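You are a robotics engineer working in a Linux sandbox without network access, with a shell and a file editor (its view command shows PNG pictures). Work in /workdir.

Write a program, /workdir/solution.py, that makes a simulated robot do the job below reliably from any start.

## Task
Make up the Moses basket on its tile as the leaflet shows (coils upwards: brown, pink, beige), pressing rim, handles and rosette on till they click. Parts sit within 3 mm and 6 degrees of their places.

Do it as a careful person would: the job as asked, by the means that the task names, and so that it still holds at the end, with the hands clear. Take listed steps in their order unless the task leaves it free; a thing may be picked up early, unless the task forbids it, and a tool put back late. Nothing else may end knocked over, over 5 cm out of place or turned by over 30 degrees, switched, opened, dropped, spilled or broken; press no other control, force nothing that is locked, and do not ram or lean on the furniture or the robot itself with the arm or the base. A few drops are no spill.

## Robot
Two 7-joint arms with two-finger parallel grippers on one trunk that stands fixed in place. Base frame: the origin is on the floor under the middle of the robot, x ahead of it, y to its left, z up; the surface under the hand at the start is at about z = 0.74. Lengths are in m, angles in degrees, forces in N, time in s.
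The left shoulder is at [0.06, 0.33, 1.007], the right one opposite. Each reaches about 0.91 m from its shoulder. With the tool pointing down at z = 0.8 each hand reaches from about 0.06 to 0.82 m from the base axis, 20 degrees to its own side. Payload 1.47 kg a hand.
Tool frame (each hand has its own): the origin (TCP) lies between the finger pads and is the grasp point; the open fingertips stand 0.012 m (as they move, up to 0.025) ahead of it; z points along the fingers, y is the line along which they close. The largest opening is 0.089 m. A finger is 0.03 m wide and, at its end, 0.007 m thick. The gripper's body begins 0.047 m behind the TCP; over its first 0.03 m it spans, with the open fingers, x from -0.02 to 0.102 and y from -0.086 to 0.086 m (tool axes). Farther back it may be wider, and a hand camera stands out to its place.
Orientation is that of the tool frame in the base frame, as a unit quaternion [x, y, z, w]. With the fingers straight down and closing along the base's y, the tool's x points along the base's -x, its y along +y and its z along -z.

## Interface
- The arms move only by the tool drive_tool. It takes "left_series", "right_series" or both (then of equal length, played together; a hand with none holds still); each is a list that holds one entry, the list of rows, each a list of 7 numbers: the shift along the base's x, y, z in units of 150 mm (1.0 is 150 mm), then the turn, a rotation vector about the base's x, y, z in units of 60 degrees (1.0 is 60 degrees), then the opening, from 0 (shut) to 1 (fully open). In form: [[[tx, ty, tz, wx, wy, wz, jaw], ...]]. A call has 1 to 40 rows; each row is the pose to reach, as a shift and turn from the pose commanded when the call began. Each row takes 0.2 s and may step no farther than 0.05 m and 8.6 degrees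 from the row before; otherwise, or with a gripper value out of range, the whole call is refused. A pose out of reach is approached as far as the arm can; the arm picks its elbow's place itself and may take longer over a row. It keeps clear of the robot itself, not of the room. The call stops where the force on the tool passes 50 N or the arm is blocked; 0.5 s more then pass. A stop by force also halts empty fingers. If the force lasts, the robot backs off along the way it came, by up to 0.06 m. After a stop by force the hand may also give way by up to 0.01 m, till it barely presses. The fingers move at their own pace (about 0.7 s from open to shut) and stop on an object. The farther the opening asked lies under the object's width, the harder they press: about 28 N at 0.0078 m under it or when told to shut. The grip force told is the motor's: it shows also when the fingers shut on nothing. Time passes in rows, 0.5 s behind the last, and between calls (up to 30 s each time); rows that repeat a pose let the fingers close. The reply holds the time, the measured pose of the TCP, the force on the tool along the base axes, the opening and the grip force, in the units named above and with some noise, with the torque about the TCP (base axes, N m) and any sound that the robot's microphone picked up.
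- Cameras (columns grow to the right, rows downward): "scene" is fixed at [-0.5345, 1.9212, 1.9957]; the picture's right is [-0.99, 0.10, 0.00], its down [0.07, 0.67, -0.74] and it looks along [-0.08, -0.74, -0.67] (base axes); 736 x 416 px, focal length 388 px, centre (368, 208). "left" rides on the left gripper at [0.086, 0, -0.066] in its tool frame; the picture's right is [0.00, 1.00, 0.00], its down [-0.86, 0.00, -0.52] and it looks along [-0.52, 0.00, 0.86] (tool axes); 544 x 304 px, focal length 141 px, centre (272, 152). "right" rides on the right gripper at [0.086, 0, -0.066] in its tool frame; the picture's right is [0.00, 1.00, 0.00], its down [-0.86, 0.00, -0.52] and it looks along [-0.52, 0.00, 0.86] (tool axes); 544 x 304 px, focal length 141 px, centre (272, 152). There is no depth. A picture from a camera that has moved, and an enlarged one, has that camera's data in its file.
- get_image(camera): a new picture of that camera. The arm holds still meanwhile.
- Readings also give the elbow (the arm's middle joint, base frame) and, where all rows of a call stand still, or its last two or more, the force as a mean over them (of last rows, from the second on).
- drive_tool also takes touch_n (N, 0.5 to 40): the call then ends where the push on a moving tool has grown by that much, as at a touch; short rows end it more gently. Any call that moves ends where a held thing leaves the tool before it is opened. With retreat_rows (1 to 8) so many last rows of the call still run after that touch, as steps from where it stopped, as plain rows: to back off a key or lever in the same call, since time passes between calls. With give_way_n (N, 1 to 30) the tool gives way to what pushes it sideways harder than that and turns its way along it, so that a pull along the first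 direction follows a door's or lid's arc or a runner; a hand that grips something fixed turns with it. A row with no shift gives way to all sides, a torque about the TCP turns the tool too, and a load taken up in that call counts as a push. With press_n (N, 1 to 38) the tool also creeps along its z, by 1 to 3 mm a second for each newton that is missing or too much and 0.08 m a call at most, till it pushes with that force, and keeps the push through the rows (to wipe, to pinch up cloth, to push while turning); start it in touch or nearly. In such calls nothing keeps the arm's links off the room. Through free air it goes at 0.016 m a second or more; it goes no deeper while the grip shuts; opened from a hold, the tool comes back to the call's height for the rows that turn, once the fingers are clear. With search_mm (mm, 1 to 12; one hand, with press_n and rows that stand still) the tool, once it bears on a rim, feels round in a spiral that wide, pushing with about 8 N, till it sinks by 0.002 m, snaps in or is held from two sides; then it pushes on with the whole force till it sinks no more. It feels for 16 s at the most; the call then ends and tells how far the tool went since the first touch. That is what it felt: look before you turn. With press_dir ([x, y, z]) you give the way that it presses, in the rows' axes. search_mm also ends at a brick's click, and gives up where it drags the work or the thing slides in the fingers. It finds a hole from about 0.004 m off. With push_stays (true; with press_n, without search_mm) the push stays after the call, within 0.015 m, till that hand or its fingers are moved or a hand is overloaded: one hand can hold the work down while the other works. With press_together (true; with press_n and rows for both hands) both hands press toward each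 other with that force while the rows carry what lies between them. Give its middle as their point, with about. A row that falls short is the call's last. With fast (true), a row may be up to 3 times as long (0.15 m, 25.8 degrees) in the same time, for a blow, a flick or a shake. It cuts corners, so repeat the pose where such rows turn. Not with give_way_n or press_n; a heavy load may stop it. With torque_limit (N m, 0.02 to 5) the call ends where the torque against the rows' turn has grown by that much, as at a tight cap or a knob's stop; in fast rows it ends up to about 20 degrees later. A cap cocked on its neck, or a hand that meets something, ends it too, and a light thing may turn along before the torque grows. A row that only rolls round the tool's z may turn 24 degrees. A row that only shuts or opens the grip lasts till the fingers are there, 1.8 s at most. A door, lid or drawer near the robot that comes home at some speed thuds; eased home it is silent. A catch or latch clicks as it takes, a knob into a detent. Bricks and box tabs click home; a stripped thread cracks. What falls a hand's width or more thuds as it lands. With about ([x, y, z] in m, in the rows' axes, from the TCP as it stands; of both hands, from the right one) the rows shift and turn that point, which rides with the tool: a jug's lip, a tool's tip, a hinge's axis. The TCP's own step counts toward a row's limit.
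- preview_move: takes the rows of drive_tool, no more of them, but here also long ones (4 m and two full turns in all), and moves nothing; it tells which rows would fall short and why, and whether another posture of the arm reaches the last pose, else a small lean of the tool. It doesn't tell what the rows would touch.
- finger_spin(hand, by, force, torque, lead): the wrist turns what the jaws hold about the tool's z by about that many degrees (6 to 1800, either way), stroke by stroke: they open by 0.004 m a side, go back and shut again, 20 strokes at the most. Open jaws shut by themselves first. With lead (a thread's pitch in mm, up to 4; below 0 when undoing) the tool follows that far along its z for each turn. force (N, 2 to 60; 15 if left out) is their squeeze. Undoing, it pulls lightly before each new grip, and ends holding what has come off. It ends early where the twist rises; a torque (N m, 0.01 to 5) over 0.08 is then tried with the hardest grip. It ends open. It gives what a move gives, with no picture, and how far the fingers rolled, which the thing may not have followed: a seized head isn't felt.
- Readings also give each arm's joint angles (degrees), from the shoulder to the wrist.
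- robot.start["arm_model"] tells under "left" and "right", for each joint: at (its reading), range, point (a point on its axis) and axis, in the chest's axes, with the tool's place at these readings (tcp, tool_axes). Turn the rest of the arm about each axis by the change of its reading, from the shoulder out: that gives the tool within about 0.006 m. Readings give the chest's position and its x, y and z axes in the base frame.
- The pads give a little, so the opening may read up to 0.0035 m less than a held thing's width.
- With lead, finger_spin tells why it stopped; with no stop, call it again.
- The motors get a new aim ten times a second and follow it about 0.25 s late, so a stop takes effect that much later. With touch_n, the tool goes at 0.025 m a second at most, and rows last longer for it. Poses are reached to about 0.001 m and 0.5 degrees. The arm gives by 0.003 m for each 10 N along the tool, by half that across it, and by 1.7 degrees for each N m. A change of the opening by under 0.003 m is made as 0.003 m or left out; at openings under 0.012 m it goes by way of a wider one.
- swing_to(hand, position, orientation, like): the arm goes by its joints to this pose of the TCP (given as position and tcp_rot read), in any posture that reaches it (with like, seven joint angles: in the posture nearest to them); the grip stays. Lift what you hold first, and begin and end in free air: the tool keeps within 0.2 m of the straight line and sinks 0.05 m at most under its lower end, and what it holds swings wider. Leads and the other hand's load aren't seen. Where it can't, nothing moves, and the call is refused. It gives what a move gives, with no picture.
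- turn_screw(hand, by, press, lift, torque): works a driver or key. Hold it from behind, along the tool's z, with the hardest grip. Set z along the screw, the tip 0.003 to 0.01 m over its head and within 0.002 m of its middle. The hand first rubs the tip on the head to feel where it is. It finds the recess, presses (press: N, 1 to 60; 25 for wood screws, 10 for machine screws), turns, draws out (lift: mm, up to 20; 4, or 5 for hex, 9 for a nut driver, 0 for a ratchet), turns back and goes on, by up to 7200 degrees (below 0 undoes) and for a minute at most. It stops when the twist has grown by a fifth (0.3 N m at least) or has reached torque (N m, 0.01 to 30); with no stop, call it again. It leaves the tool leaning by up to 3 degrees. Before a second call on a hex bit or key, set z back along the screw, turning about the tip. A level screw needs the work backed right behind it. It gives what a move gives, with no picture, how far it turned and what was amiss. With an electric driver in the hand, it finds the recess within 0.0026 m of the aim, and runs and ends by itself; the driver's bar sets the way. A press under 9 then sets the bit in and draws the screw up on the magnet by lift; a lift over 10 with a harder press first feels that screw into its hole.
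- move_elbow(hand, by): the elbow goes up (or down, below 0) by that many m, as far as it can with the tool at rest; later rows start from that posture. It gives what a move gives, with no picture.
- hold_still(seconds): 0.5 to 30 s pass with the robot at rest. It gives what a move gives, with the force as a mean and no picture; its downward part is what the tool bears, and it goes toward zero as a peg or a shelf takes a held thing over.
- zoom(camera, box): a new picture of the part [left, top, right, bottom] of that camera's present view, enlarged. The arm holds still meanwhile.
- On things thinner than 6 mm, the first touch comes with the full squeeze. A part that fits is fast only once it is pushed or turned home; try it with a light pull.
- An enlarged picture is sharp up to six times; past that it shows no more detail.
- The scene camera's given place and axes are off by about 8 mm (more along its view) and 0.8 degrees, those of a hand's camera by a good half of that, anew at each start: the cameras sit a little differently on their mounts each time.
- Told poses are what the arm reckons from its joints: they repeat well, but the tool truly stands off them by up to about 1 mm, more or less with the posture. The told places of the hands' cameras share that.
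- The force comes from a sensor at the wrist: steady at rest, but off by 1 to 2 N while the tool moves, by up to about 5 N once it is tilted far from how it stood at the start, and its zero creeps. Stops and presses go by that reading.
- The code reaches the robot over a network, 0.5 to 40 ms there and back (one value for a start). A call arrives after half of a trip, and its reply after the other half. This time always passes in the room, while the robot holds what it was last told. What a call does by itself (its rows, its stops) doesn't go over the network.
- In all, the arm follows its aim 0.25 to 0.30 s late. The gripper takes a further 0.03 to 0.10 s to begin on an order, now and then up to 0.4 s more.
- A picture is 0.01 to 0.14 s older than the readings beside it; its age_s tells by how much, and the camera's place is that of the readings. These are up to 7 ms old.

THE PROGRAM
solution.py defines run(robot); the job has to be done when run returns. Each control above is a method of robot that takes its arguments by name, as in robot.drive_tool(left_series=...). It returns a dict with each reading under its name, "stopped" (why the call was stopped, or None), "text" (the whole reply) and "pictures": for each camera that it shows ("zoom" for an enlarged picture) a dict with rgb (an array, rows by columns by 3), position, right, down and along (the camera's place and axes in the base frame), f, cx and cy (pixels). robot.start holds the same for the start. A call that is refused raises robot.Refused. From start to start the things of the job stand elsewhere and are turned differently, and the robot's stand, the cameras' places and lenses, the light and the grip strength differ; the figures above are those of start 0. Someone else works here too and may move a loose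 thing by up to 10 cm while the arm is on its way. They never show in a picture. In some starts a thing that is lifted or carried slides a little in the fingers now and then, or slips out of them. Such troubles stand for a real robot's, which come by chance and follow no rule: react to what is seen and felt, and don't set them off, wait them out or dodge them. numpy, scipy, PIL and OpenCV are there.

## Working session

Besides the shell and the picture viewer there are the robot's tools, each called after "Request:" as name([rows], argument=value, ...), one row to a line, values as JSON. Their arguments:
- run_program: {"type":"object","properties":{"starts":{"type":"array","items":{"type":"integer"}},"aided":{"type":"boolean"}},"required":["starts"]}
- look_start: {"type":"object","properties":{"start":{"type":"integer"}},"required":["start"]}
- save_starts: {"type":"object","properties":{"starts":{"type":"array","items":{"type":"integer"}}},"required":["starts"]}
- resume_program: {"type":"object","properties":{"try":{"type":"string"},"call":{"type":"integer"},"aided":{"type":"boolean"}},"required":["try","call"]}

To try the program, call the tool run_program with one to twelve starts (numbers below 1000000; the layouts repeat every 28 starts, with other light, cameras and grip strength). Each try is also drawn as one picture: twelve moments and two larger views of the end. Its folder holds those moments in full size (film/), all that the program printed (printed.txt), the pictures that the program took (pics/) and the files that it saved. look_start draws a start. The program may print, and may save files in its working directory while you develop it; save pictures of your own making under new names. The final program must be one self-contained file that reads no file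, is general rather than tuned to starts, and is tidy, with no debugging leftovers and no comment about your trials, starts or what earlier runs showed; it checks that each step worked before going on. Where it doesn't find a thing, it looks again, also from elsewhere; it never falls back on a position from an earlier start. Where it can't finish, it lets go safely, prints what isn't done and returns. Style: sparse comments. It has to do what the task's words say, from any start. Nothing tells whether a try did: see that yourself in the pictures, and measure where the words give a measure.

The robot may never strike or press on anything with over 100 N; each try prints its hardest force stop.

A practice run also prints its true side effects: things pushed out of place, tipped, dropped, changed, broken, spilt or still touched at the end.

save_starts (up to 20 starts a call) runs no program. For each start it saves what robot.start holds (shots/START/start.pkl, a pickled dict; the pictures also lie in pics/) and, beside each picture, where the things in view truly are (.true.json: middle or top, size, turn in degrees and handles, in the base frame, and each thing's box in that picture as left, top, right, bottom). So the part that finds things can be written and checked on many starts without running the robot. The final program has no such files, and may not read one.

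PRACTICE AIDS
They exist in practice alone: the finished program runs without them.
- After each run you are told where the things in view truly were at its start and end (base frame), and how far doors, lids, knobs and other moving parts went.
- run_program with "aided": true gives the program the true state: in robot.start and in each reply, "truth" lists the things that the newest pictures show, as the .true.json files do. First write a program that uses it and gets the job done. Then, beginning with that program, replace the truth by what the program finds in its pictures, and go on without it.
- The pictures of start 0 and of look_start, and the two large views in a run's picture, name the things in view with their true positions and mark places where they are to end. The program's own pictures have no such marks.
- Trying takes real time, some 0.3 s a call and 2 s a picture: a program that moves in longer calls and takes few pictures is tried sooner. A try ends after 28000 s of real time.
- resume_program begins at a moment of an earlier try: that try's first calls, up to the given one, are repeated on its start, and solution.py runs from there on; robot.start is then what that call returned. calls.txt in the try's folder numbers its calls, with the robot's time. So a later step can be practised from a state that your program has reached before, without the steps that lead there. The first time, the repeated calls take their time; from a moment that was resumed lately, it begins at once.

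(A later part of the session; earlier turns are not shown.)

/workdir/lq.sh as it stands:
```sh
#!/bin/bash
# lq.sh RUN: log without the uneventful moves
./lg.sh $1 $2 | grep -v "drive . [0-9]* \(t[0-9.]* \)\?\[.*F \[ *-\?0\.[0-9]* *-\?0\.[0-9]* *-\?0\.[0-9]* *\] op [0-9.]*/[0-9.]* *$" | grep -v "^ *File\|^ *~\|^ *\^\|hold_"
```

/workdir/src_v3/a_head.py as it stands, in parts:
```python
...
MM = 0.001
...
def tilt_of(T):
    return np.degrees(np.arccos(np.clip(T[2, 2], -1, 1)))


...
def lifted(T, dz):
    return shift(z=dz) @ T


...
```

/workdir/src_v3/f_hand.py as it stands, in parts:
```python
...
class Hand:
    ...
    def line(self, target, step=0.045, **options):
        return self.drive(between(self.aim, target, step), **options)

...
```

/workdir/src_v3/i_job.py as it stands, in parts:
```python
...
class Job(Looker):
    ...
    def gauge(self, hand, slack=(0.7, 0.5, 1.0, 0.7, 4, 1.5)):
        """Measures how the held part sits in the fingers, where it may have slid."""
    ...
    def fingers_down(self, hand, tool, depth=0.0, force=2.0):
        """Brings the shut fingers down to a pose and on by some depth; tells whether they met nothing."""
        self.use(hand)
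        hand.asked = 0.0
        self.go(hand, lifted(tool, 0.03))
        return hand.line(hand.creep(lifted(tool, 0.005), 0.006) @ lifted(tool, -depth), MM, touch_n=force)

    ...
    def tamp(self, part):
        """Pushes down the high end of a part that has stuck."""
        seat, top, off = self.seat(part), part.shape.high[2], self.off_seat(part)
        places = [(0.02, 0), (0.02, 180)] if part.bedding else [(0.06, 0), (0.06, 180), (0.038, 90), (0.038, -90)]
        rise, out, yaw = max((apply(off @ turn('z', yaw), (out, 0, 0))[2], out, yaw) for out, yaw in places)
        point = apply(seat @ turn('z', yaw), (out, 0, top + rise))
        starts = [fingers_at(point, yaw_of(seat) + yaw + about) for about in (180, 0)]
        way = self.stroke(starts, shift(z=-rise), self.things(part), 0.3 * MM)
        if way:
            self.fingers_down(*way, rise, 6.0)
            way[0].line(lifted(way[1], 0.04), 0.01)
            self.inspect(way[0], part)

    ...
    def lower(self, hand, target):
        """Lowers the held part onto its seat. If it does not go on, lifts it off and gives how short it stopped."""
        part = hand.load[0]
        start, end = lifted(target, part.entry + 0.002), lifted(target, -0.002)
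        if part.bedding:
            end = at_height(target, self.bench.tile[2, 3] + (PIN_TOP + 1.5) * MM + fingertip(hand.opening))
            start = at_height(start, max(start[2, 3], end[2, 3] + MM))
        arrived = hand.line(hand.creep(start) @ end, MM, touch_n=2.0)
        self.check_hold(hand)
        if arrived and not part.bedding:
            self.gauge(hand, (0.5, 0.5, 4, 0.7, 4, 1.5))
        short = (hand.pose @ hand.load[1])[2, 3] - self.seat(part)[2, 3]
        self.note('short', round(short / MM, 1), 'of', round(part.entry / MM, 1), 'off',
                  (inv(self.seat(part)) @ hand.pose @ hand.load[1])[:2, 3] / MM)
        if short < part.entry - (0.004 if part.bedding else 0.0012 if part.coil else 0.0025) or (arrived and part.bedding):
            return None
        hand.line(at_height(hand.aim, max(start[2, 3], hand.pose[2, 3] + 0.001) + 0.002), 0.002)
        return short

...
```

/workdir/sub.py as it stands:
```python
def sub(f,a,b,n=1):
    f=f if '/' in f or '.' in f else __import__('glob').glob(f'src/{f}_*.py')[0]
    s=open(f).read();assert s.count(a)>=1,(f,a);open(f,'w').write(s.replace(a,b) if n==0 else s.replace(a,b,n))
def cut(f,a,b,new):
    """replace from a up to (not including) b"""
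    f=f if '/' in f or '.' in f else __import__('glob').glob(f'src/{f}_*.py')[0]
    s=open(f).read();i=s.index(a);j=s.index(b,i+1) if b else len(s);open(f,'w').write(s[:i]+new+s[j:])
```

```bash
cd /workdir && cat src/f_hand.py src/d_vision.py && cat x_trace.py ss.sh st.sh mkr.py
```

```text
# ---------------------------------------------------------------- one arm

GIVE = 0.7 * MM


def between(A, B, step=0.045, spin=0.0):
    """Poses from A to B in steps that a row allows, turning by spin degrees about the vertical on the way."""
    rest = rotvec(turn('z', -spin) @ B @ inv(A))
    way = B[:3, 3] - A[:3, 3]
    count = max(1, int(np.ceil(max(np.linalg.norm(way) / step,
                                   (abs(spin) + np.degrees(np.linalg.norm(rest))) / 8.0))))
    poses = []
    for s in np.arange(1, count + 1) / count:
        T = turn('z', s * spin) @ twist(np.r_[0, 0, 0, s * rest]) @ A
        T[:3, 3] = A[:3, 3] + s * way
        poses.append(T)
    return poses


def camera_view(point, yaw, pitch, distance, aside=0.0):
    """Tool pose whose camera sees a point from this distance, aside degrees towards the fingers."""
    tool = down(yaw, pitch)
    ray = tool @ MOUNT @ turn('x', -aside)
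    return shift(*(np.asarray(point) - ray[:3, 3] - distance * ray[:3, 2])) @ tool


class Hand:
    """aim is the pose last commanded, pose the one last read; load is a held part and its pose in the tool.

    fix is how the camera is off its mount, bias how this arm's reckoning is off the other's.
    """

    def __init__(self, robot, side):
        self.robot, self.side = robot, side
        self.outward = 1 if side == 'left' else -1
        self.chain = Chain(robot.start['arm_model'][side], np.array(robot.start['chest position']))
        self.home = shift(0.3, 0.035 + 0.415 * self.outward, 1.08) @ down(180)
        self.fix, self.bias, self.cast = np.eye(4), np.zeros(3), np.zeros(3)
        self.asked, self.snapped = WIDEST, False
        self.load = self.grip = self.first_hold = None
        self.read(robot.start)
        self.aim = self.pose

    def read(self, reply):
        self.pose = shift(*(reply[self.side + '_position'] + self.bias))
        self.pose[:3, :3] = Rotation.from_quat(reply[self.side + '_tcp_rot']).as_matrix()
        self.opening = reply[self.side + '_opening']
        self.squeeze = reply[self.side + '_grasp_force']
        self.force = np.array(reply[self.side + '_contact_force'])
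        self.joints = np.radians(reply[self.side + '_joint angles'])
        self.snapped |= any(word in reply.get('text', '') for word in ('snap', 'click'))
        self.reply = reply

    def reaches(self, *poses):
        return all(T[1, 3] * self.outward > 0.1 - 0.55 * T[0, 3] and self.chain.solve(T) is not None
                   for T in poses)

    def drive(self, poses, settle=2, **options):
        """Plays poses as rows; tells whether the hand got to the last one."""
        poses = list(poses) + list(poses[-1:]) * settle
        while poses:
            rows = []
            for T in poses[:40]:
                way, spin = T[:3, 3] - self.aim[:3, 3], np.degrees(rotvec(T @ inv(self.aim)))
                if np.linalg.norm(spin) > 165:
                    break
                rows.append([*(way / 0.15).tolist(), *(spin / 60).tolist(), float(self.asked / WIDEST)])
            self.read(self.robot.drive_tool(**{self.side + '_series': [rows]}, **options))
            self.aim, poses = poses[len(rows) - 1], poses[len(rows):]
            distance, angle = gap(self.aim, self.pose)
            if (self.reply['stopped'] or 'out of reach' in self.reply['text'] or angle > 5
                    or distance > 0.015 + GIVE * np.linalg.norm(self.force)):
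                self.aim = self.pose
                return False
        return True

    def line(self, target, step=0.045, **options):
        return self.drive(between(self.aim, target, step), **options)

    def creep(self, target, step=0.002):
        """Goes down to a pose, taking up on the way what the arm stands off sideways; gives that share."""
        self.line(lifted(target, 0.003), step)
        self.line(shift(*(target - self.pose)[:2, 3] * 0.7) @ target, step)
        return shift(*(self.aim - target)[:2, 3])

    def press(self):
        """Pushes straight down from a touch till something snaps. The arm bends outwards, which is taken up."""
        start, touch = self.aim, self.pose
        outwards = (start[:3, 3] - self.chain.shoulder) * (1, 1, 0)
        slant = UP + 0.33 * outwards / np.linalg.norm(outwards)
        for _ in range(20):
            step = 0.25 * MM * self.force * (1, 1, 0) - 2 * MM * slant
            if self.snapped or not self.line(shift(*step) @ self.aim, MM, settle=3) or self.force[2] > 41:
                break
            slid = self.pose[:3, 3] - touch[:3, 3]
            if np.linalg.norm(slid[:2]) > 0.003 or slid[2] < -0.008:
                break
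        self.line(at_height(start, self.pose[2, 3]), 0.004, settle=3)

    def rest(self, seconds=0.5):
        self.read(self.robot.hold_still(seconds=seconds))

    def spin_to(self, target):
        """The turn about the vertical that takes the wrist to a pose without meeting its end stop."""
        q = self.chain.solve(target, margin=3.0)
        if q is None:
            return None
        bearing = [np.arctan2(*(T[:3, 3] - self.chain.shoulder)[1::-1]) for T in (self.aim, target)]
        needed = np.degrees(bearing[1] - bearing[0] - self.chain.roll_sense * (q[6] - self.joints[6]))
        R = target @ inv(self.aim)
        return needed + wrap(np.degrees(np.arctan2(R[1, 0] - R[0, 1], R[0, 0] + R[1, 1])) - needed)

    def swing(self, target):
        """Goes by the joints into the elbow-up posture; for use in free air."""
        q = self.chain.solve(target, margin=3.0)
        if q is None:
            return False
        try:
            self.read(self.robot.swing_to(
                hand=self.side, position=(target[:3, 3] - self.bias).tolist(), like=np.degrees(q).tolist(),
                orientation=Rotation.from_matrix(target[:3, :3]).as_quat().tolist()))
        except self.robot.Refused:
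            return False
        arrived = gap(target, self.pose)[0] < 0.003 and not self.reply['stopped']
        self.aim = target if arrived else self.pose
        return arrived

    def jaws(self, opening):
        self.asked = float(np.clip(opening, 0.0, WIDEST))
        self.drive([self.aim], settle=1)

    def look(self, point, span):
        """An enlarged picture that shows about span m round a point."""
        local = apply(inv(self.pose @ MOUNT @ self.fix), point)
        whole = self.robot.start['pictures'][self.side]
        size = np.array(whole['rgb'].shape[1::-1])
        half = size / 2 / np.clip(size[1] * local[2] / (whole['f'] * span), 1.0, 6.0)
        middle = np.array([whole['cx'], whole['cy']]) + whole['f'] * local[:2] / max(local[2], 0.01)
        middle = np.clip(middle, half, size - half)
        reply = self.robot.zoom(camera=self.side, box=np.r_[middle - half, middle + half].tolist())
        picture = Picture(reply['pictures']['zoom'], self.fix, self.bias, self.opening, self.cast)
        self.cast = picture.cast
        return picture


# ---------------------------------------------------------------- pictures and outlines

class Picture:
    """A hand camera's picture with the camera's corrected place."""

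    def __init__(self, data, fix, bias, opening, cast):
        self.rgb = np.asarray(data['rgb']).astype(np.float32)
        self.f, self.centre = data['f'], np.array([data['cx'], data['cy']]) - 0.5
        self.told = shift(*(data['position'] + bias))
        axes = np.array([data['right'], data['down'], data['along']]).T
        self.told[:3, :3] = Rotation.from_matrix(axes).as_matrix()
        self.tool = self.told @ inv(MOUNT)
        self.camera = self.told @ fix
        self.opening = opening
        self.size = np.array(self.rgb.shape[1::-1])
        self.cast, self.tints = colour_cast(self.rgb, cast), {}

    def pixels(self, local):
        return self.centre + self.f * local[..., :2] / np.maximum(local[..., 2:], 0.01)

    def project(self, points):
        return self.pixels(apply(inv(self.camera), points))

    def inside(self, uv, margin=0.0):
        return ((uv >= margin) & (uv <= self.size - 1 - margin)).all(-1)

    def ground(self, z):
        """The corners of the box on a level plane that the picture covers."""
        uv = box_corners((0, 0, 1), (*self.size, 1))[:, :2]
        rays = np.c_[(uv - self.centre) / self.f, np.ones(len(uv))] @ self.camera[:3, :3].T
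        ways = rays[:, :2] / np.maximum(-rays[:, 2:], 0.1) * (self.camera[2, 3] - z)
        xy = self.camera[:2, 3] + np.clip(ways, -0.4, 0.4)
        return xy.min(0), xy.max(0)

    def sample(self, uv, image=None):
        return cv2.remap(self.rgb if image is None else image, uv.astype(np.float32), None,
                         cv2.INTER_LINEAR, borderMode=cv2.BORDER_REPLICATE)

    def finger_mask(self):
        mask = np.zeros(self.rgb.shape[:2], np.uint8)
        if self.opening is not None:
            for low, high in gripper_boxes(self.opening, self.opening, 1.2 * MM):
                uv = self.project(apply(self.tool, box_corners(low, high)))
                cv2.fillConvexPoly(mask, cv2.convexHull(np.round(uv).astype(np.int32)), 1)
        return mask


def tone(rgb, weight=0.35):
    """Log brightness (weighted) and the two log colour ratios."""
    r, g, b = np.moveaxis(np.log(rgb + 8.0), -1, 0)
    return np.stack([weight * (r + g + b) / 3, r - g, b - g], -1)


def colour_cast(rgb, otherwise):
    """How the light and the camera tint a picture, judged by the green board."""
    shades = tone(cv2.blur(rgb, (5, 5))[::4, ::4], 0.0).reshape(-1, 3)
    green = shades[(shades[:, 1] < -0.09) & (shades[:, 2] < -0.06)]
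    return np.median(green, 0) - (0, -0.19, -0.17) if len(green) > 0.08 * len(shades) else otherwise


def paint(size, polygons, depths, values):
    image = np.full(size[::-1], -1, np.int32)
    polygons = np.round(np.clip(polygons, -4000, 4000) * 8).astype(np.int32)
    for i in np.argsort(-depths):
        cv2.fillConvexPoly(image, polygons[i], int(values[i]), shift=3)
    return image


def outline(shape, pose, picture, others=(), spacing=1.0 * MM):
    """Points on a shape's visible outline: edge indices, shares along them and outward normals."""
    to_camera = inv(picture.camera)
    local = apply(to_camera @ pose, shape.points)
    uv = picture.pixels(local)
    e = shape.edges
    along = uv[e[:, 1]] - uv[e[:, 0]]
    length = np.linalg.norm(along, axis=1)
    normal = np.c_[along[:, 1], -along[:, 0]] / np.maximum(length, 1e-9)[:, None]
    middle = (uv[e[:, 0]] + uv[e[:, 1]]) / 2
    one, two = (np.sum(((uv[e[:, k]] + uv[e[:, k + 1]]) / 2 - middle) * normal, 1) for k in (2, 4))
    folds = np.flatnonzero((one * two > 0) & (length > 1e-3))
    scale = picture.f / local[:, 2].mean()
    ends = np.cumsum(length[folds])
    steps = np.arange(0.5, ends[-1] / (spacing * scale)) * spacing * scale
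    k = np.searchsorted(ends, steps)
    edge, share = folds[k], ((ends[k] - steps) / length[folds[k]])[:, None]
    normal = -normal[edge] * np.sign(one[edge])[:, None]
    point = local[e[edge, 0]] * (1 - share) + local[e[edge, 1]] * share
    where = picture.pixels(point)

    faces = np.vstack([local[shape.quads]] + [apply(to_camera @ T, s.points)[s.quads] for s, T in others])
    ids = paint(picture.size, picture.pixels(faces), faces[:, :, 2].mean(1), np.arange(len(faces)))
    outside = np.clip(np.round(where + 2.0 * normal).astype(int), 0, picture.size - 1)
    face = ids[outside[:, 1], outside[:, 0]]
    plane = np.cross(faces[face, 2] - faces[face, 0], faces[face, 3] - faces[face, 1])
    ray = np.c_[(outside - picture.centre) / picture.f, np.ones(len(face))]
    depth = np.sum(plane * faces[face].mean(1), 1) / (np.sum(plane * ray, 1) + 1e-15)
    depth = np.clip(depth, faces[face, :, 2].min(1), faces[face, :, 2].max(1))
    own = face < len(shape.quads)
    alike = own & (shape.colours[shape.quads[face * own, 0]] == shape.colours[e[edge, 0]])
    keep = (face < 0) | ((depth > point[:, 2] + 0.5 * MM) & ~alike)
    keep &= picture.inside(where, 4) & (picture.finger_mask()[outside[:, 1], outside[:, 0]] == 0)
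    return edge[keep], share[keep], normal[keep]


def find_edges(picture, where, normal, colours, reach, scale):
    """Searches along the normals for where each colour ends; gives offsets in px and strengths."""
    width = int(np.clip(round(0.8 * MM * scale), 2, 5))
    n = int(np.ceil(reach * scale)) + width + 1
    s = np.arange(-n, n + 1, dtype=float)
    tangent = normal[:, ::-1] * [1, -1]
    lines = where[:, None] + s[None, :, None] * normal[:, None]
    rgb = np.mean([picture.sample(lines + t * 0.3 * MM * scale * tangent[:, None])
                   for t in (-2, -1, 0, 1, 2)], 0)
    total = np.cumsum(np.pad(rgb, ((0, 0), (1, 0), (0, 0))), 1)
    means = (total[:, width:] - total[:, :-width]) / width
    inner, outer = means[:, :-width - 1], means[:, width + 1:]
    s = s[width:-width]
    score = np.zeros(inner.shape[:2])
    for colour in set(colours):
        mine = colours == colour
        weight = 0.6 if colour in ('wood', 'white') else 0.3
        own = np.median(tone(inner[mine, 0 if colour in ('marble', 'green') else len(s) // 2 - 1], weight), 0)
        apart = [np.linalg.norm(tone(side[mine], weight) - own, axis=-1) for side in (outer, inner)]
        score[mine] = np.minimum(apart[0], 0.6) - np.minimum(apart[1], 0.6)
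    best = np.argmax(score * np.exp(-0.5 * (s / (reach * scale)) ** 2), 1)
    rows = np.arange(len(best))
    contrast = inner[rows, best] - outer[rows, best]
    slope = -np.gradient(np.einsum('nsc,nc->ns', rgb, contrast), axis=1)[:, width:-width]
    slope = np.maximum(slope, 0) ** 2 + 1e-6
    offset = s[best]
    for _ in range(3):
        w = slope * np.exp(-0.5 * ((s - offset[:, None]) / (0.6 * width)) ** 2)
        offset = (w * s).sum(1) / w.sum(1)
    return offset, score[rows, best]


def match(shape, pose, picture, reach, others=(), only=None):
    """Outline points of a shape and where the picture shows them."""
    edge, share, normal = outline(shape, pose, picture, others, min(1.0 * MM, shape.radius / 30))
    colours = shape.colours[shape.edges[edge, 0]]
    if only is not None:
        edge, share, normal, colours = (a[np.isin(colours, only)] for a in (edge, share, normal, colours))
    if len(edge) < 8:
        return None
    ends = shape.edges[edge, :2]
    points = shape.points[ends[:, 0]] * (1 - share) + shape.points[ends[:, 1]] * share
    where = picture.project(apply(pose, points))
    scale = picture.f / apply(inv(picture.camera) @ pose, shape.middle)[2]
    offset, strength = find_edges(picture, where, normal, colours, reach, scale)
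    return dict(picture=picture, points=points, normal=normal, scale=scale, ends=ends, share=share,
                seen=where + offset[:, None] * normal, weight=np.clip((strength - 0.03) / 0.15, 0, 1))


def misfit(m, pixels):
    """Distances in mm between matched outline points and their edges."""
    return np.sum((pixels - m['seen']) * m['normal'], 1) / m['scale'] / MM


def adjust(v, place, matches, reach, noise):
    """Robust steps on the unknowns v, each expected within about 1 of 0; place(v) is the shape's pose.

    Blur may swell or shrink the whole outline a little. Gives v and the share of the outline that lies on an edge.
    """
    if not matches:
        return v, 0.0

    def errors(v):
        T = place(v[1:])
        return 0.1 * v[0] + np.concatenate([misfit(m, m['picture'].project(apply(T, m['points']))) for m in matches])

    v, weight = np.r_[0.0, v], np.concatenate([m['weight'] for m in matches])
    for _ in range(4):
        r = errors(v)
        J = np.stack([(errors(v + d) - r) / 1e-3 for d in 1e-3 * np.eye(len(v))], 1)
        w = weight / (1 + (r / (0.35 * reach)) ** 2) ** 2 / (noise * reach) ** 2
        v = v - np.linalg.solve(J.T @ (J * w[:, None]) + np.eye(len(v)), J.T @ (w * r) + v)
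    return v[1:], float(np.mean((np.abs(errors(v)) < max(0.5, 0.6 * reach)) & (weight > 0.2)))


def fit(shape, pose, pictures, slack, reaches=(3, 2, 1.2, 0.8, 0.8), others=(), only=None, axes=None):
    """Refines a pose on outlines. slack: its expected error along (mm) and about (degrees) some axes."""
    slack = np.r_[np.array(slack[:3]) * MM, np.radians(slack[3:])]
    axes = shift(*apply(pose, shape.middle)) if axes is None else axes

    def place(v):
        return axes @ twist(v * slack) @ inv(axes) @ pose

    v, quality = np.zeros(6), 0.0
    for reach in reaches:
        matches = [match(shape, place(v), p, reach * MM, others, only) for p in pictures]
        v, quality = adjust(v, place, [m for m in matches if m], reach, 0.6)
    return place(v), quality




# ======================= debugging wrappers (not part of the final program)
import pickle,time as _time,traceback as _tb
np.set_printoptions(precision=2,suppress=True,linewidth=220)
_S=dict(n=0,k=0,f=None,clock=0,job=None)
def log(*a):
    if _S['f'] is None:_S['f']=open('log.txt','w')
    print(*a,file=_S['f'],flush=True)
def _p(T): return '(%.1f %.1f %.1f y%.1f t%.1f)'%(*T[:3,3]*1000,yaw_of(T),tilt_of(T))
class _Robot:
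    def __init__(s,r):s.r=r;s.start=r.start;s.Refused=r.Refused
    def __getattr__(s,name):
        def call(**k):
            try:r=getattr(s.r,name)(**k)
            except s.r.Refused as e:log('   REFUSED',name,e);raise
            _S['n']+=1;_S['clock']=r.get('clock',_S['clock'])
            if 'truth' in r:_truth(r['truth'])
            if name not in('zoom','swing_to') or r['stopped']:
                side=k.get('hand') or ('left' if 'left_series' in k else 'right' if 'right_series' in k else _S.get('side','right'));_S['side']=side
                extra=[l for l in r['text'].split('\n') if l.strip() and not l.startswith(('left_','right_','chest','clock')) and 'joints allow' not in l]
                log('     #%d %.1fs'%(_S['n'],_S['clock']),name[:5],side[0],len(k.get(side+'_series',[[]])[0]),{a:b for a,b in k.items() if 'series' not in a and a not in('hand','position','orientation','like','seconds')} or '',np.array(r[side+'_position'])*1000,'F',np.array(r[side+'_contact_force']),'op %.1f/%.1f'%(r[side+'_opening']*1000,r[side+'_grasp_force']),'STOP '+r['stopped'][:34]+r['stopped'][34:].replace('the force on the tool changed by as much as was asked; the commanded pose now lies on the row\'s line, as far along as the tool got','TOUCH') if r['stopped'] else '',[e for e in extra if not r['stopped'] or r['stopped'] not in e] or '')
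            return r
        return call
_fit=fit
def fit(shape,pose,pictures,slack,*a,**k):
    T,q=_fit(shape,pose,pictures,slack,*a,**k)
    who=sys._getframe(1).f_code.co_name;D=inv(pose)@T;_S['k']+=1
    log('   fit%03d'%_S['k'],who,_p(T),'d',D[:3,3]*1000,np.degrees(rotvec(D)),'q %.2f'%q)
    if shape is not BOARD:
        p=pictures[-1];im=np.ascontiguousarray(p.rgb[:,:,::-1]).astype('u1');others=a[1] if len(a)>1 else k.get('others',())
        m=match(shape,T,p,.8*MM,others,k.get('only'))
        if m:
            for u,good in zip(p.project(apply(T,m['points'])),(m['weight']>.2)&(np.abs(misfit(m,p.project(apply(T,m['points']))))<.5)):
                x,y=np.round(u).astype(int);im[y,x]=(0,255,255) if good else (0,0,255)
        cv2.putText(im,'%d %s q%.2f'%(_S['k'],who,q),(4,16),0,.5,(255,255,255))
        _S.setdefault('ims',{})[_S['k']]=cv2.imencode('.jpg',im,[1,92])[1]
        _S.setdefault('fits',{})[_S['k']]=dict(who=who,pose=pose,T=T,q=q,name=_S.get('part'),pics=[p.n for p in pictures])
    return T,q
import sys
_N={'lining':'hessian lining','brown coil':'brown twine coil','pink coil':'pink twine coil','beige coil':'beige twine coil','rim':'pinned rim','mattress':'oval mattress','quilt':'gingham quilt','pillow':'tiny pillow','hood':'gingham hood','first handle':'twine handle','second handle':'twine handle','rosette':'ribbon rosette'}
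def _truth(things):
    if isinstance(things,dict):things=things.get('things',[])
    _S['now']=things;last=_S.setdefault('true',{});j=_S['job']
    for t in things:
        k=t['name']
        if k=='twine handle':
            hs=[p for p in j.parts if 'handle' in p.name];at=lambda p:next((h.pose[:3,3] for h in j.hands if h.load and h.load[0] is p),np.full(3,9.) if p.pose is None else p.middle())
            k=min(hs,key=lambda p:np.linalg.norm(at(p)-t['centre'])).name
        v=np.r_[np.array(t['centre'])*1000,t['yaw'],t['tilt']]
        if k in last and np.abs(v-last[k]).max()>1.1 and not any(h.load and k in(_N[h.load[0].name],h.load[0].name) for h in j.hands):log('   TRUE',k,v)
        last[k]=v
def _verdict(j):
    last=_S.get('true',{});t=last.get('small marble tile')
    if t is None:return
    T=level(t[0]*MM,t[1]*MM,.759,t[3]);out=[]
    for p in j.parts:
        v=last.get(p.name,last.get(_N[p.name]))
        if v is not None:
            d=(apply(inv(T),v[:3]*MM)-p.middle(p.seat))*1000;out.append('%s %.0f,%.0f,%.0f y%.0f t%.0f'%(p.name[:6],*d,wrap(v[3]-t[3],p.period if p.period>30 else 1e-9),v[4]))
    log('VERDICT tile',t,'|','; '.join(out))
def _check(j):
    st=dict(rounds=j.rounds,bench=(j.bench.board,j.bench.tile),
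      parts=[{k:v for k,v in p.__dict__.items() if k in('pose','lost','placed','clicked')} for p in j.parts],
      hands=[{k:((v[0].name,v[1]) if k=='load' and v else v.__dict__ if k=='grip' and v else v) for k,v in h.__dict__.items() if k not in('robot','chain','reply','home')} for h in j.hands],
      start={k:v for k,v in _S['start'].items() if k not in('pictures','truth')})
    _S.setdefault('checks',{})[_S['n']]=pickle.dumps(st)
def _restore(robot,st):
    robot.start=_S['start']=dict(st['start'],pictures={s:dict(rgb=np.zeros((304,544,3)),f=140.6,cx=272,cy=152) for s in('left','right')})
    j=Job(robot);j.rounds=st['rounds'];j.bench=Bench(*st['bench'])
    for p,d in zip(j.parts,st['parts']):p.__dict__.update(d)
    by={p.name:p for p in j.parts}
    for h,d in zip(j.hands,st['hands']):
        h.__dict__.update(d)
        if h.load:h.load=by[h.load[0]],h.load[1]
        if d['grip']:h.grip=Grip(0,0,10);h.grip.__dict__.update(d['grip'])
    return j
def _resume(robot):
    import base64
    st=pickle.loads(base64.b64decode(RESUME[1]));_S['n']=RESUME[0];j=_restore(robot,st)
    if 'experiment' in globals():return experiment(j)
    stop=j.parts.index(j.unfinished()[0])+RESUME[2];f=j.unfinished
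    j.unfinished=lambda:[p for p in f() if j.parts.index(p)<stop]
    try:j.work()
    except Trouble as t:print('Not done',t)
    for h in j.hands:j.park(h)
def _wrap(cls,name,show=None):
    f=getattr(cls,name)
    def g(self,*a,**k):
        if name=='step':_S['part']=self.unfinished()[0].name;_check(self);log('== step',_S['part'],'#%d'%_S['n'])
        elif not show:log('  '+name,*[getattr(x,'name',getattr(x,'side','')) for x in a],'#%d'%_S['n'])
        r=f(self,*a,**k)
        if show:show(self,r,*a)
        return r
    setattr(cls,name,g)
for _n in('step','take','lay_down','hand_over','fit_on','true_up','overview','press_home','put_back','find_basket','tamp','coax','push','audit'):_wrap(Job,_n)
_wrap(Job,'plan',lambda s,r,p:log('   plan',p.name,_p(p.pose),r and (r[0].side,'pitch',r[2].pitch,'width %.1f'%(r[2].width*1000),r[3])))
_wrap(Job,'survey',lambda s,r,*a:log('  survey',*['%s %s;'%(p.name,'NONE' if p.pose is None else _p(p.pose)) for p in s.parts if not p.placed],'bias',s.hands[1].bias*1000))
_wrap(Job,'route',lambda s,r,*a:r is None and log('   NO ROUTE',_p(a[0].aim),_p(a[1])))
_wrap(Job,'gauge',lambda s,r,h,*a:h.load and log('   held off by',(h.load[1]@h.grip.tool)[:3,3]*1000,np.degrees(rotvec(h.load[1]@h.grip.tool))))
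_hunt=Job.hunt
def _h(s,part,near):
    n=_S['n'];others=[(p.name,p.pose) for p in s.parts if p.pose is not None and p is not part];log('  hunt',part.name,near*1000,'#%d'%n)
    r=_hunt(s,part,near);log('  HUNT',part.name,r and _p(part.pose),r and part.middle()*1000,'true',_S.get('true',{}).get(part.name,_S.get('true',{}).get(_N[part.name])))
    _S.setdefault('hunts',[]).append(dict(part=part.name,near=near,others=others,placed=[p.name for p in s.parts if p.placed and p is not part],bench=(s.bench.board,s.bench.tile),pics=[k for k in _S['pics'] if k>n],found=r and part.pose,true=_S.get('true',{}).get(part.name,_S.get('true',{}).get(_N[part.name]))))
    return r
Job.hunt=_h
def _keep(s,p,*a):
    p.n=_S['n'];_S.setdefault('pics',{})[p.n]=dict(p.__dict__,rgb=None,tints=None,side=s.side,truth=_S.get('now'))
_wrap(Hand,'look',_keep)
def _note(s,*w):
    more=[]
    if w[0] in('short','seated'):
        L=_S.get('true',{});p=_S['part'];v=L.get(p,L.get(_N[p]));b=L.get('hessian lining' if p!='lining' else 'small marble tile')
        if v is not None and b is not None:
            d=apply(inv(level(b[0]*MM,b[1]*MM,.759,wrap(b[3]+90,180)-90)),v[:3]*MM)-next(q for q in s.parts if q.name==p).middle(next(q for q in s.parts if q.name==p).seat)
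            more=['| true',(d*1000).round(1),'y%d t%d'%(wrap(v[3]-b[3],180),v[4])]
    log('  NOTE',*w,*more)
Job.note=_note
_init=Job.__init__
def _i(s,r):_init(s,r);_S['job']=s
Job.__init__=_i
_run=run
def run(robot):
    t=_time.process_time()
    _S['start']=robot.start
    try:(_resume if 'RESUME' in globals() else _run)(_Robot(robot))
    except Exception:log(_tb.format_exc());print(_tb.format_exc()[-600:])
    j=_S['job'];_verdict(j);log('END cpu %.0f'%(_time.process_time()-t),'clock',_S['clock'],'calls',_S['n'])
    pickle.dump(dict(hunts=_S.get('hunts'),checks=_S.get('checks'),ims=_S.get('ims'),fits=_S.get('fits'),pics=_S.get('pics'),fix={h.side:h.fix for h in j.hands},bench=j.bench and (j.bench.board,j.bench.tile),poses={p.name:p.pose for p in j.parts}),open('dbg.pkl','wb'))
#!/bin/bash
# ss.sh RUN: steps and notes only
./lq.sh $1 $2 | grep "== step\|NOTE\|HUNT\|TRUE\| plan \|STOP" | grep -v "TRUE \(first\|second\) handle\|NOTE reach" 
#!/bin/bash
# st.sh RUN FROM TO [width]: quiet log between call numbers
./lq.sh $1 $4 | awk -v a=$2 -v b=$3 '{if(match($0,/#[0-9]+/)){n=substr($0,RSTART+1,RLENGTH-1)+0} if(n>=a&&n<=b)print}' | grep -v "TRUE \(first\|second\) handle" 
"""python mkr.py TRY CALL [number of parts] [experiment file]: solution.py that resumes from a checkpoint"""
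import sys,glob,pickle,base64,os
os.system('./mk.sh')
d=pickle.load(open(glob.glob('runs/'+(sys.argv[1].replace('_','_start') if '_' in sys.argv[1] else sys.argv[1]+'*')+'/dbg.pkl')[0],'rb'));c=int(sys.argv[2])
with open('solution.py','a') as f:
    f.write('\nRESUME=(%d,%r,%d)\n'%(c,base64.b64encode(d['checks'][c]),int(sys.argv[3]) if len(sys.argv)>3 else 99))
    if len(sys.argv)>4:f.write(open(sys.argv[4]).read())
```

```bash
cd /workdir && ./ss.sh 029_4 170 | grep -v TRUE | head -50
```

```text
== step lining #74
 plan lining (509.2 195.3 745.9 y34.3 t8.0) ('left', 'pitch', 0.0, 'width 44.0', True)
 NOTE short 2.7 of 5.0 off [0.35 0.09] | true [1. 0. 2.4] y1 t1
 NOTE short 0.2 of 5.0 off [0.61 0.31] | true [ 0. 0. -0.6] y0 t0
 NOTE seated lining [ 1.05 0.37 -0. ] [-0. -0. -0.12] 0.8295454545454546 0.9844357976653697 | true [ 0. 0. -0.6] y0 t0
== step brown coil #100
 plan brown coil (543.4 -213.0 749.1 y165.0 t0.0) ('right', 'pitch', 0.0, 'width 53.6', True)
 NOTE short 29.9 of 34.6 off [-0.32 0.35] | true [ 0. 0. 30.1] y0 t2
 NOTE seated brown coil [-0.22 0.48 -0. ] [-0. -0. 0.22] 0.93 0.9518716577540107 | true [1. 1. 0.1] y0 t0
== step pink coil #127
 plan pink coil (664.5 115.0 749.1 y150.0 t0.0) ('left', 'pitch', 0.0, 'width 55.4', True)
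 NOTE short 16.3 of 25.6 off [-0.1 -0.28] | true [ 1. 0. 16.1] y1 t9
 NOTE seated pink coil [-2.91 2.08 0. ] [-0. -0. -4.67] 0.5260416666666666 0.967032967032967 | true [ 0. -1. 14.1] y0 t9
 NOTE TROUBLE the pink coil is not on its seat
== step pink coil #153
 HUNT pink coil (601.2 -31.2 786.6 y-89.9 t10.0) [600.95 -31.87 790.57] true [600. -31. 791. 90. 9.]
 NOTE seated pink coil [ 0.31 -0.17 0. ] [ 0. -0. 1.28] 0.18627450980392157 0.4046511627906977 | true [ 0. 0. 13.1] y0 t8
 NOTE TROUBLE the pink coil is not on its seat
== step pink coil #174
 HUNT pink coil (601.3 -31.1 785.5 y-90.0 t9.0) [601.26 -31.7 789.46] true [601. -31. 790. 90. 8.]
 NOTE seated pink coil [ 0.39 0.27 -0. ] [0. 0. 0.16] 0.21052631578947367 0.22459893048128343 | true [ 1. 0. 13.1] y0 t8
 NOTE TROUBLE the pink coil is not on its seat
== step pink coil #193
 HUNT pink coil (601.3 -31.0 785.2 y-90.2 t9.1) [601.3 -31.68 789.17] true [601. -31. 790. 90. 8.]
 NOTE seated pink coil [ 0.38 0.04 -0. ] [ 0. -0. -0.42] 0.25806451612903225 0.36318407960199006 | true [ 1. 0. 13.1] y0 t8
 NOTE TROUBLE the pink coil is not on its seat
== step pink coil #212
 HUNT pink coil (601.3 -30.9 785.5 y-90.4 t9.1) [601.25 -31.49 789.52] true [601. -31. 790. 90. 8.]
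 NOTE seated pink coil [ 0.55 0.06 -0. ] [-0. -0. -0.12] 0.18888888888888888 0.2660098522167488 | true [ 1. 0. 13.1] y0 t8
 NOTE TROUBLE the pink coil is not on its seat
== step pink coil #231
 HUNT pink coil (601.4 -30.8 785.2 y-90.5 t8.7) [601.32 -31.42 789.23] true [601. -31. 790. 90. 8.]
 plan pink coil (601.4 -30.8 785.2 y-90.5 t8.7) ('right', 'pitch', 0.0, 'width 55.4', True)
 NOTE TROUBLE the basket has moved
== step pink coil #257
 plan pink coil (620.0 120.0 749.1 y180.0 t0.0) ('left', 'pitch', 0.0, 'width 55.4', True)
 NOTE TROUBLE the pink coil is not where it was
== step pink coil #279
 HUNT pink coil (620.0 118.9 775.1 y-0.6 t8.2) [619.4 118.95 779.07] true [619. 120. 779. 0. 8.]
 plan pink coil (620.0 118.9 775.1 y-0.6 t8.2) ('right', 'pitch', 0.0, 'width 55.4', True)
 NOTE short 13.5 of 25.6 off [-0.77 -0.51] | true [ 0. 0. 14.1] y0 t6
 NOTE seated pink coil [-2.59 1.59 0. ] [ 0. 0. -3.92] 0.2698412698412698 0.9855769230769231 | true [-1. 0. 12.1] y0 t8
 NOTE TROUBLE the pink coil is not on its seat
== step pink coil #315
 HUNT pink coil (601.4 -32.2 785.0 y-89.9 t9.2) [601.32 -31.53 789.03] true [601. -30. 789. -90. 8.]
 plan pink coil (601.4 -32.2 785.0 y-89.9 t9.2) ('right', 'pitch', 0.0, 'width 55.4', True)
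 NOTE TROUBLE the basket has moved
== step pink coil #342
 plan pink coil (620.0 120.0 749.1 y180.0 t0.0) ('left', 'pitch', 0.0, 'width 55.4', True)
 NOTE TROUBLE the pink coil is not where it was
```

```bash
cd /workdir && ./st.sh 029_4 136 178 200 | grep -v "fit[0-9]* \(trace\|on_seat\)" | head -80
```

```text
 #136 242.9s drive l 13 t2 [664.3 114.5 768.7] F [0. 0.4 0.4] op 66.7/0.7 TOUCH@7 
 NOTE reach 0.3 left 1.6
 fit044 gauge (663.9 114.0 749.3 y-29.9 t0.6) d [-1.04 0.13 0.34] [-0.48 0.22 -0.45] q 0.96
 fit045 gauge (664.4 113.7 749.9 y-29.9 t0.4) d [0.51 0.01 0.6 ] [ 0.08 -0.41 0.05] q 0.95
 held off by [-0.83 -0.23 -0.02] [-0.26 0.16 0.58]
 fit_on left #142
 fit046 gauge (600.6 -33.3 805.7 y-89.4 t0.2) d [ 0.43 -0.02 0.59] [ 0.14 -0.31 0.15] q 0.99
 fit047 gauge (600.6 -33.4 805.7 y-89.3 t0.3) d [ 0.04 -0.01 0.04] [ 0.15 -0.03 0.07] q 0.99
 held off by [-0.53 -0.16 -0.61] [-0.12 0.47 0.42]
 fit048 follow (601.3 -31.9 764.0 y-90.0 t0.0) d [0.24 0.9 0. ] [-0. 0. -0.12] q 0.82
 #149 262.2s drive l 32 t2.0 [601. -32. 812.] F [ 0.2 0.4 -0.2] op 55.4/8.3 TOUCH@13 
 NOTE short 16.3 of 25.6 off [-0.1 -0.28] | true [ 1. 0. 16.1] y1 t9
 TRUE pink twine coil [600. -31. 791. 90. 9.]
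 fit050 inspect (601.1 -31.0 786.3 y-90.6 t9.9) d [ 2.15 -2.15 13.34] [-0.78 9.83 4.06] q 0.97
 NOTE seated pink coil [-2.91 2.08 0. ] [-0. -0. -4.67] 0.5260416666666666 0.967032967032967 | true [ 0. -1. 14.1] y0 t9
 NOTE TROUBLE the pink coil is not on its seat
== step pink coil #153
 hunt pink coil [601.32 -31.93 777.01] #153
 fit051 check_tile (600.5 -30.9 759.1 y-90.0 t0.0) d [-1.01 -0.85 -0. ] [-0. -0. 0.] q 0.91
 HUNT pink coil (601.2 -31.2 786.6 y-89.9 t10.0) [600.95 -31.87 790.57] true [600. -31. 791. 90. 9.]
 tamp pink coil #166
 #171 312.1s drive r 31 t6.0 [602. 28.6 825.1] F [0. 0. 0.4] op 0.0/22.2 TOUCH@16 
 fit058 inspect (602.8 -33.0 774.1 y-84.9 t4.7) d [0.84 1.66 1.13] [-3.82 -2.8 3.74] q 0.40
 NOTE seated pink coil [ 0.31 -0.17 0. ] [ 0. -0. 1.28] 0.18627450980392157 0.4046511627906977 | true [ 0. 0. 13.1] y0 t8
 NOTE TROUBLE the pink coil is not on its seat
== step pink coil #174
 hunt pink coil [601.32 -31.93 777.01] #174
 fit059 check_tile (600.4 -30.9 759.1 y-90.0 t0.0) d [-1.02 -0.9 -0. ] [0. 0. 0.01] q 0.90
 HUNT pink coil (601.3 -31.1 785.5 y-90.0 t9.0) [601.26 -31.7 789.46] true [601. -31. 790. 90. 8.]
```

```bash
cd /workdir && for s in 0 1 2 3 6 8 9 10 12 13 25; do echo "-- $s"; ./ss.sh 029_$s 200 | grep "NOTE short\|NOTE seated" | grep -B1 "seated.*coil" | grep short | cut -c1-110 | tr '\n' ';' ; echo; done; cat x_e1.py; tail -30 x_hand.py | head -5; cat src/b2_gripper.py
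```

```text
-- 0
 NOTE short 7.5 of 34.6 off [-0.47 -0.4 ] | true [0. 0. 8.1] y0 t1; NOTE short 0.3 of 25.6 off [-0.04 0.36] | true [0. 1. 0.1] y0 t0; NOTE short 12.3 of 16.6 off [-0.29 -0.31] | true [-1. 0. 12.1] y0 t4;
-- 1
 NOTE short 31.0 of 34.6 off [-0.44 -0.21] | true [ 1. -1. 31.1] y-1 t1; NOTE short 0.1 of 25.6 off [0.16 0.15] | true [1. 1. 0.1] y0 t0; NOTE short 4.8 of 16.6 off [-0.25 0.04] | true [1. 0. 5.1] y0 t2;
-- 2
 NOTE short 30.3 of 34.6 off [-0.66 0.41] | true [-1. 0. 31.1] y0 t1; NOTE short 0.5 of 25.6 off [-0.12 0.4 ] | true [-1. -1. 1.1] y0 t1; NOTE short 12.6 of 16.6 off [0.44 0.35] | true [-1. 0. 13.1] y0 t2;
-- 3
 NOTE short 0.6 of 34.6 off [-0.28 0.56] | true [-1. 0. 1.1] y0 t0; NOTE short 23.2 of 25.6 off [ 0.2 -0.2] | true [-1. 0. 22.1] y0 t1; NOTE short 6.7 of 16.6 off [0.49 0.12] | true [-1. 0. 7.1] y0 t7;
-- 6
 NOTE short 31.3 of 34.6 off [-0.34 -0.23] | true [ 0. 0. 31.1] y0 t2; NOTE short 21.4 of 25.6 off [0.13 0.11] | true [ 1. -1. 20.1] y0 t5; NOTE short 0.4 of 16.6 off [-0.59 -0.19] | true [-1. -1. 0.1] y1 t0;
-- 8
 NOTE short 31.6 of 34.6 off [-0.24 0.19] | true [ 1. 0. 32.1] y0 t1; NOTE short 2.2 of 25.6 off [-0.72 0.16] | true [1. 1. 2.1] y0 t0; NOTE short 13.8 of 16.6 off [-0.44 0.22] | true [ 1. 0. 14.1] y0 t1;
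-- 9
 NOTE short 0.7 of 34.6 off [-0.09 -0.13] | true [1. 0. 0.1] y0 t0; NOTE short 23.3 of 25.6 off [0.23 0.07] | true [ 1. 0. 23.1] y0 t1; NOTE short 0.8 of 16.6 off [0.47 0.54] | true [0. 1. 0.1] y0 t0;
-- 10
 NOTE short 0.4 of 34.6 off [-0.17 0.16] | true [ 0. -1. 0.1] y0 t0; NOTE short 18.4 of 25.6 off [-0.23 0.4 ] | true [-1. 0. 19.1] y0 t5; NOTE short 0.2 of 16.6 off [-0.53 0.38] | true [0. 1. 0.1] y1 t0;
-- 12
 NOTE short 25.8 of 34.6 off [-0.32 0.26] | true [ 1. 1. 26.1] y0 t1; NOTE short 20.6 of 25.6 off [0.37 0.3 ] | true [ 1. 0. 20.1] y0 t4;
-- 13
 NOTE short 29.1 of 34.6 off [0.38 0.17] | true [ 1. -1. 29.1] y0 t1; NOTE short 23.3 of 25.6 off [ 1.03 -0.12] | true [ 1. -1. 23.1] y0 t0; NOTE short 0.3 of 16.6 off [-0.53 0.28] | true [ 0. -1. 0.1] y1 t0;
-- 25
 NOTE short 29.3 of 34.6 off [0.36 0.14] | true [ 1. 0. 29.1] y0 t2; NOTE short 12.4 of 25.6 off [-0.06 0.03] | true [ 1. -1. 12.1] y0 t0; NOTE short 0.3 of 16.6 off [-0.24 0.23] | true [0. 0. 0.1] y0 t0;
def tr(name):
    return [np.r_[np.array(t['centre'])*1000,t['yaw'],t['tilt']] for t in _S['now'] if t['name']==_N[name]]
def drag(j,hand,part,P,motion,yaw,pre):
    hand.asked=0.0;tool=shift(*P)@down(yaw)@shift(z=-fingertip(0))
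    j.use(hand);j.go(hand,lifted(tool,.05));hand.look(P,.15);log('BEFORE',part.name,tr(part.name))
    hand.line(lifted(tool,.004))
    if not hand.line(lifted(tool,-.004),.6*MM,touch_n=2):
        s=lifted(hand.aim,-pre*MM);hand.line(s,settle=3);M=shift(*P)@motion@shift(*-P)
        hand.line(M@s,.003,settle=3)
    hand.line(lifted(hand.aim,.05),.008);hand.asked=WIDEST;hand.line(hand.aim);hand.look(P,.15);log('AFTER',part.name,tr(part.name),'wanted',motion[:2,3]*1000,yaw_of(motion))
    j.sight(hand,part)
def experiment(j):
    by={p.name:p for p in j.parts};R,L=j.hands
    def near(p):return min(j.hands,key=lambda h:np.linalg.norm(p.middle()-h.chain.shoulder))
    for name,moves in (('first handle',[(level(.025,0,0),1),(level(0,.02,0,30),1.5)]),('pillow',[(level(-.004,0,0),1),(level(0,-.002,0,8),1)]),('quilt',[(level(-.004,0,0),1),(level(-.002,0,0,-6),1.5),(level(-.03,0,0),1)])):
        p=by[name]
        for m,pre in moves:
            try:
                h=near(p);pts=apply(p.pose,p.shape.points);top=pts[pts[:,2]>pts[:,2].max()-MM];P=np.r_[top[:,:2].mean(0),top[:,2].max()]
                yaw=next(y for y in (180,210,150,240,120,270,90) if h.reaches(shift(*P)@down(y)@shift(z=-.025),shift(*P)@down(y)@shift(z=-.075)))
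                drag(j,h,p,P,m,yaw,pre)
            except Exception as e:log('FAILED',name,repr(e))
    for name,places in (('pillow',[(.0,.03,.012),(-.12,.0,.03)]),('mattress',[(.0,-.03,.012),(-.13,.1,.03)])):
        p=by[name]
        for dx,dy,dz in places:
            try:
                h,ready=j.take(p);P=j.bench.tile[:3,3]+(dx,dy,dz+.02)
                j.go(h,shift(*(P-p.middle(h.aim@h.load[1])))@h.aim);j.let_go(h);h.line(lifted(h.aim,.05))
                j.hunt(p,P);t=tr(name)[0];p.pose=level(t[0]*MM,t[1]*MM,t[2]*MM,t[3])@shift(*-p.shape.middle);p.lost=False
                j.sight=lambda hand,part:hand.look(part.middle(),.1);j.refine=lambda part,pose,pics:(1,pose)
            except Exception as e:log('FAILED',name,repr(e))
class Hand:
    def __init__(s,robot,side):
        s.robot,s.side=robot,side
        s.chain=Chain(robot.start['arm_model'][side],np.array(robot.start['chest position']))
        s.jaw=1.0;s.read(robot.start)
MOUNT = shift(0.0863, 0.0, -0.0661) @ turn('y', -31.15) @ turn('z', 90)
WIDEST = 0.089


def fingertip(opening):
    """How far the fingertips stand ahead of the TCP; the linkage swings them forward as it shuts."""
    return np.sqrt(0.055 ** 2 - (opening / 2 - 0.0089) ** 2) - 0.03004


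def gripper_boxes(shut, wide, margin=0.0, camera=False):
    """Boxes in the tool frame that hold the gripper at all openings from shut to wide."""
    tip = max(fingertip(shut), fingertip(wide))
    back = min(fingertip(shut), fingertip(wide))
    boxes = []
    for x, y, z0, z1 in ((0.015, 0.007, back - 0.040, tip), (0.010, 0.0125, back - 0.040, tip - 0.005),
                         (0.016, 0.024, back - 0.058, tip - 0.037)):
        boxes += [((-x, shut / 2, z0), (x, wide / 2 + y, z1)), ((-x, -wide / 2 - y, z0), (x, -shut / 2, z1))]
    span = 0.05 + 0.4 * wide
    boxes += [((-0.016, -span, -0.08), (0.016, span, tip - 0.056))]
    if camera:
        boxes += [((-0.02, -0.055, -0.077), (0.104, 0.055, -0.047)), ((-0.045, -0.055, -0.25), (0.104, 0.055, -0.07))]
    return [(np.array(low) - margin, np.array(high) + margin) for low, high in boxes]


def box_corners(low, high):
    return np.array(np.meshgrid(*zip(low, high))).reshape(3, -1).T
```

```bash
cd /workdir && python - <<'E'
from sub import *
sub('i',"""        start, end = lifted(target, part.entry + 0.002), lifted(target, -0.002)
""","""        start, end = lifted(target, part.entry + 0.002), lifted(target, part.entry - 0.0055 if part.coil else -0.002)
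""")
sub('i',"""            self.gauge(hand, (0.5, 0.5, 4, 0.7, 4, 1.5))
        short""","""            self.gauge(hand, (0.5, 0.5, 4, 0.7, 4, 1.5))
        if arrived and part.coil and tilt_of(hand.pose @ hand.load[1]) < 1.5:
            hand.line(lifted(hand.aim, end[2, 3] * 0 + target[2, 3] - end[2, 3]), MM, touch_n=2.0)
        short""".replace("end[2, 3] * 0 + ",""))
sub('i',"self.fingers_down(*way, rise, 6.0)","self.fingers_down(*way, rise, 6.0 + 6 * self.touched.count(part))")
E
./ss.sh 029_0 190 | grep -v TRUE | awk '/== step hood/{f=1} f' | head -60
```

```text
== step hood #396
 plan hood (633.2 -494.7 749.8 y88.0 t10.5) ('right', 'pitch', 0, 'width 54.9', False)
 plan hood (633.3 -494.9 750.0 y88.9 t9.0) ('right', 'pitch', 0, 'width 54.9', False)
== step hood #413
 plan hood (620.0 -428.5 749.5 y90.0 t4.5) ('right', 'pitch', 0.0, 'width 54.9', True)
 NOTE short 7.0 of 6.0 off [-0.4 -0.14] | true [1.2 0. 8.3] y-1 t9
 NOTE short 6.3 of 6.0 off [1. 0.16] | true [2.2 0. 7.3] y-1 t9
 NOTE short 7.0 of 6.0 off [-1.1 -0.33] | true [0.2 1. 8.3] y-1 t9
 NOTE short 7.3 of 6.0 off [0.36 1.68] | true [1.2 2. 8.3] y-1 t8
 NOTE short 7.1 of 6.0 off [-0.11 -1.64] | true [ 1.2 -2. 8.3] y-1 t9
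 NOTE short 6.3 of 6.0 off [-0.42 0.48] | true [3.2 1. 8.3] y0 t10
 NOTE short 6.3 of 6.0 off [0.67 0.44] | true [3.2 0. 8.3] y0 t9
 NOTE short 6.1 of 6.0 off [-0.43 -0.02] | true [2.2 1. 8.3] y0 t10
 NOTE short 5.1 of 6.0 off [ 0.35 -1.46] | true [ 3.2 -1. 7.3] y0 t9
 NOTE short 6.0 of 6.0 off [-0.44 1.04] | true [2.3 1.6 8.3] y-1 t10
 NOTE short 6.5 of 6.0 off [1.89 0.11] | true [4.3 1.6 9.3] y-1 t9
 NOTE short 6.1 of 6.0 off [-2.22 0.89] | true [1.3 1.6 8.3] y-1 t10
 NOTE short 6.8 of 6.0 off [ 0.13 -0.95] | true [ 2.2 -1.4 8.3] y1 t8
 NOTE short 7.1 of 6.0 off [-0.59 0.4 ] | true [2.2 0.6 8.3] y-2 t9
 NOTE short 7.6 of 6.0 off [1.13 0.34] | true [3.2 0.6 8.3] y1 t9
 NOTE short 7.1 of 6.0 off [-1.58 0.52] | true [1.2 0.6 8.3] y-2 t9
 NOTE short 6.3 of 6.0 off [ 0.78 -0.19] | true [3.2 0.6 7.3] y-2 t9
 NOTE short 6.8 of 6.0 off [-0.86 0.2 ] | true [ 1.2 -0.4 8.3] y1 t8
 NOTE short 6.7 of 6.0 off [1.66 0.87] | true [5.2 0.6 8.3] y0 t9
 NOTE short 5.8 of 6.0 off [-2.14 -0.65] | true [ 2.2 -0.4 8.3] y-1 t10
 NOTE short 5.4 of 6.0 off [ 1.85 -1.42] | true [ 5.2 -1.4 8.3] y-1 t10
 NOTE short 5.8 of 6.0 off [-1.98 1.79] | true [1.3 1.6 8.3] y0 t9
 NOTE short 6.6 of 6.0 off [0.05 2.13] | true [4.3 2.6 9.3] y-1 t9
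 NOTE short 5.6 of 6.0 off [-0.46 -1.95] | true [ 3.2 -1.4 8.3] y0 t10
 NOTE short 6.3 of 6.0 off [2.82 0.55] | true [6.2 0.5 8.3] y-1 t9
 NOTE short 6.1 of 6.0 off [-2.82 -0.29] | true [ 1.2 -0.4 8.3] y-1 t9
 NOTE TROUBLE the hood does not go on
== step hood #551
 plan hood (680.0 -131.5 749.5 y-90.0 t4.5) ('right', 'pitch', 0.0, 'width 54.9', True)
 NOTE short 6.2 of 6.0 off [-0.3 -0.06] | true [ 1.2 -0.4 6.3] y2 t3
 NOTE short 6.5 of 6.0 off [0.71 0.22] | true [2.2 0.6 7.3] y1 t3
 NOTE short 6.5 of 6.0 off [-1.09 -0.25] | true [ 0.2 -0.4 7.3] y1 t3
 NOTE short 6.9 of 6.0 off [0.13 1.03] | true [1.2 0.6 7.3] y1 t3
 NOTE short 6.2 of 6.0 off [0.41 0. ] | true [ 1.2 -0.4 6.3] y1 t3
 NOTE short 5.1 of 6.0 off [-0.25 -0.08] | true [ 1.2 -0.4 6.3] y2 t5
 NOTE short 5.8 of 6.0 off [1.03 0.73] | true [2.2 0.6 7.3] y1 t5
 NOTE short 6.3 of 6.0 off [-1.21 -1.32] | true [ 0.2 -1.4 7.3] y1 t5
 NOTE short 6.1 of 6.0 off [ 0.63 -0.6 ] | true [ 2.2 -0.4 7.3] y2 t5
 NOTE short 5.9 of 6.0 off [-0.94 0.63] | true [0.2 0.6 7.3] y2 t5
 NOTE short 5.7 of 6.0 off [1.92 0.01] | true [3.2 0.6 7.3] y1 t5
 NOTE short 5.9 of 6.0 off [-1.44 0.43] | true [0.2 0.6 7.3] y1 t4
 NOTE short 5.6 of 6.0 off [0.46 0.01] | true [3.2 0.6 7.3] y3 t5
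 NOTE short 5.6 of 6.0 off [-0.61 -0.01] | true [1.2 0.6 7.3] y0 t5
 NOTE short 5.9 of 6.0 off [ 0.45 -0.09] | true [3.2 0.6 7.3] y2 t5
 NOTE short 5.2 of 6.0 off [-0.7 0.15] | true [1.2 0.6 6.3] y0 t4
 NOTE short 6.1 of 6.0 off [0.81 0.82] | true [3.3 1.6 7.3] y0 t4
 NOTE short 5.9 of 6.0 off [-1.27 0.21] | true [ 1.2 -0.4 7.3] y3 t5
 NOTE short 5.7 of 6.0 off [1.62 0.61] | true [4.2 0.6 7.3] y1 t5
 NOTE short 5.9 of 6.0 off [-1.71 -1.24] | true [-0.8 -0.3 7.3] y1 t5
 NOTE short 5.9 of 6.0 off [ 1.41 -0.18] | true [2.2 0.6 7.3] y1 t5
 NOTE short 6.1 of 6.0 off [-1.28 0.85] | true [1.3 1.6 7.3] y1 t5
 NOTE short 6.0 of 6.0 off [-0.29 1.91] | true [2.3 2.6 7.3] y1 t4
 NOTE short 5.8 of 6.0 off [ 0.49 -1.27] | true [ 2.2 -0.4 7.3] y1 t5
 NOTE short 5.8 of 6.0 off [ 2.21 -0.19] | true [4.2 0.6 7.3] y1 t5
 NOTE short 6.3 of 6.0 off [-2.79 0.07] | true [-0.8 0.7 7.3] y1 t5
```

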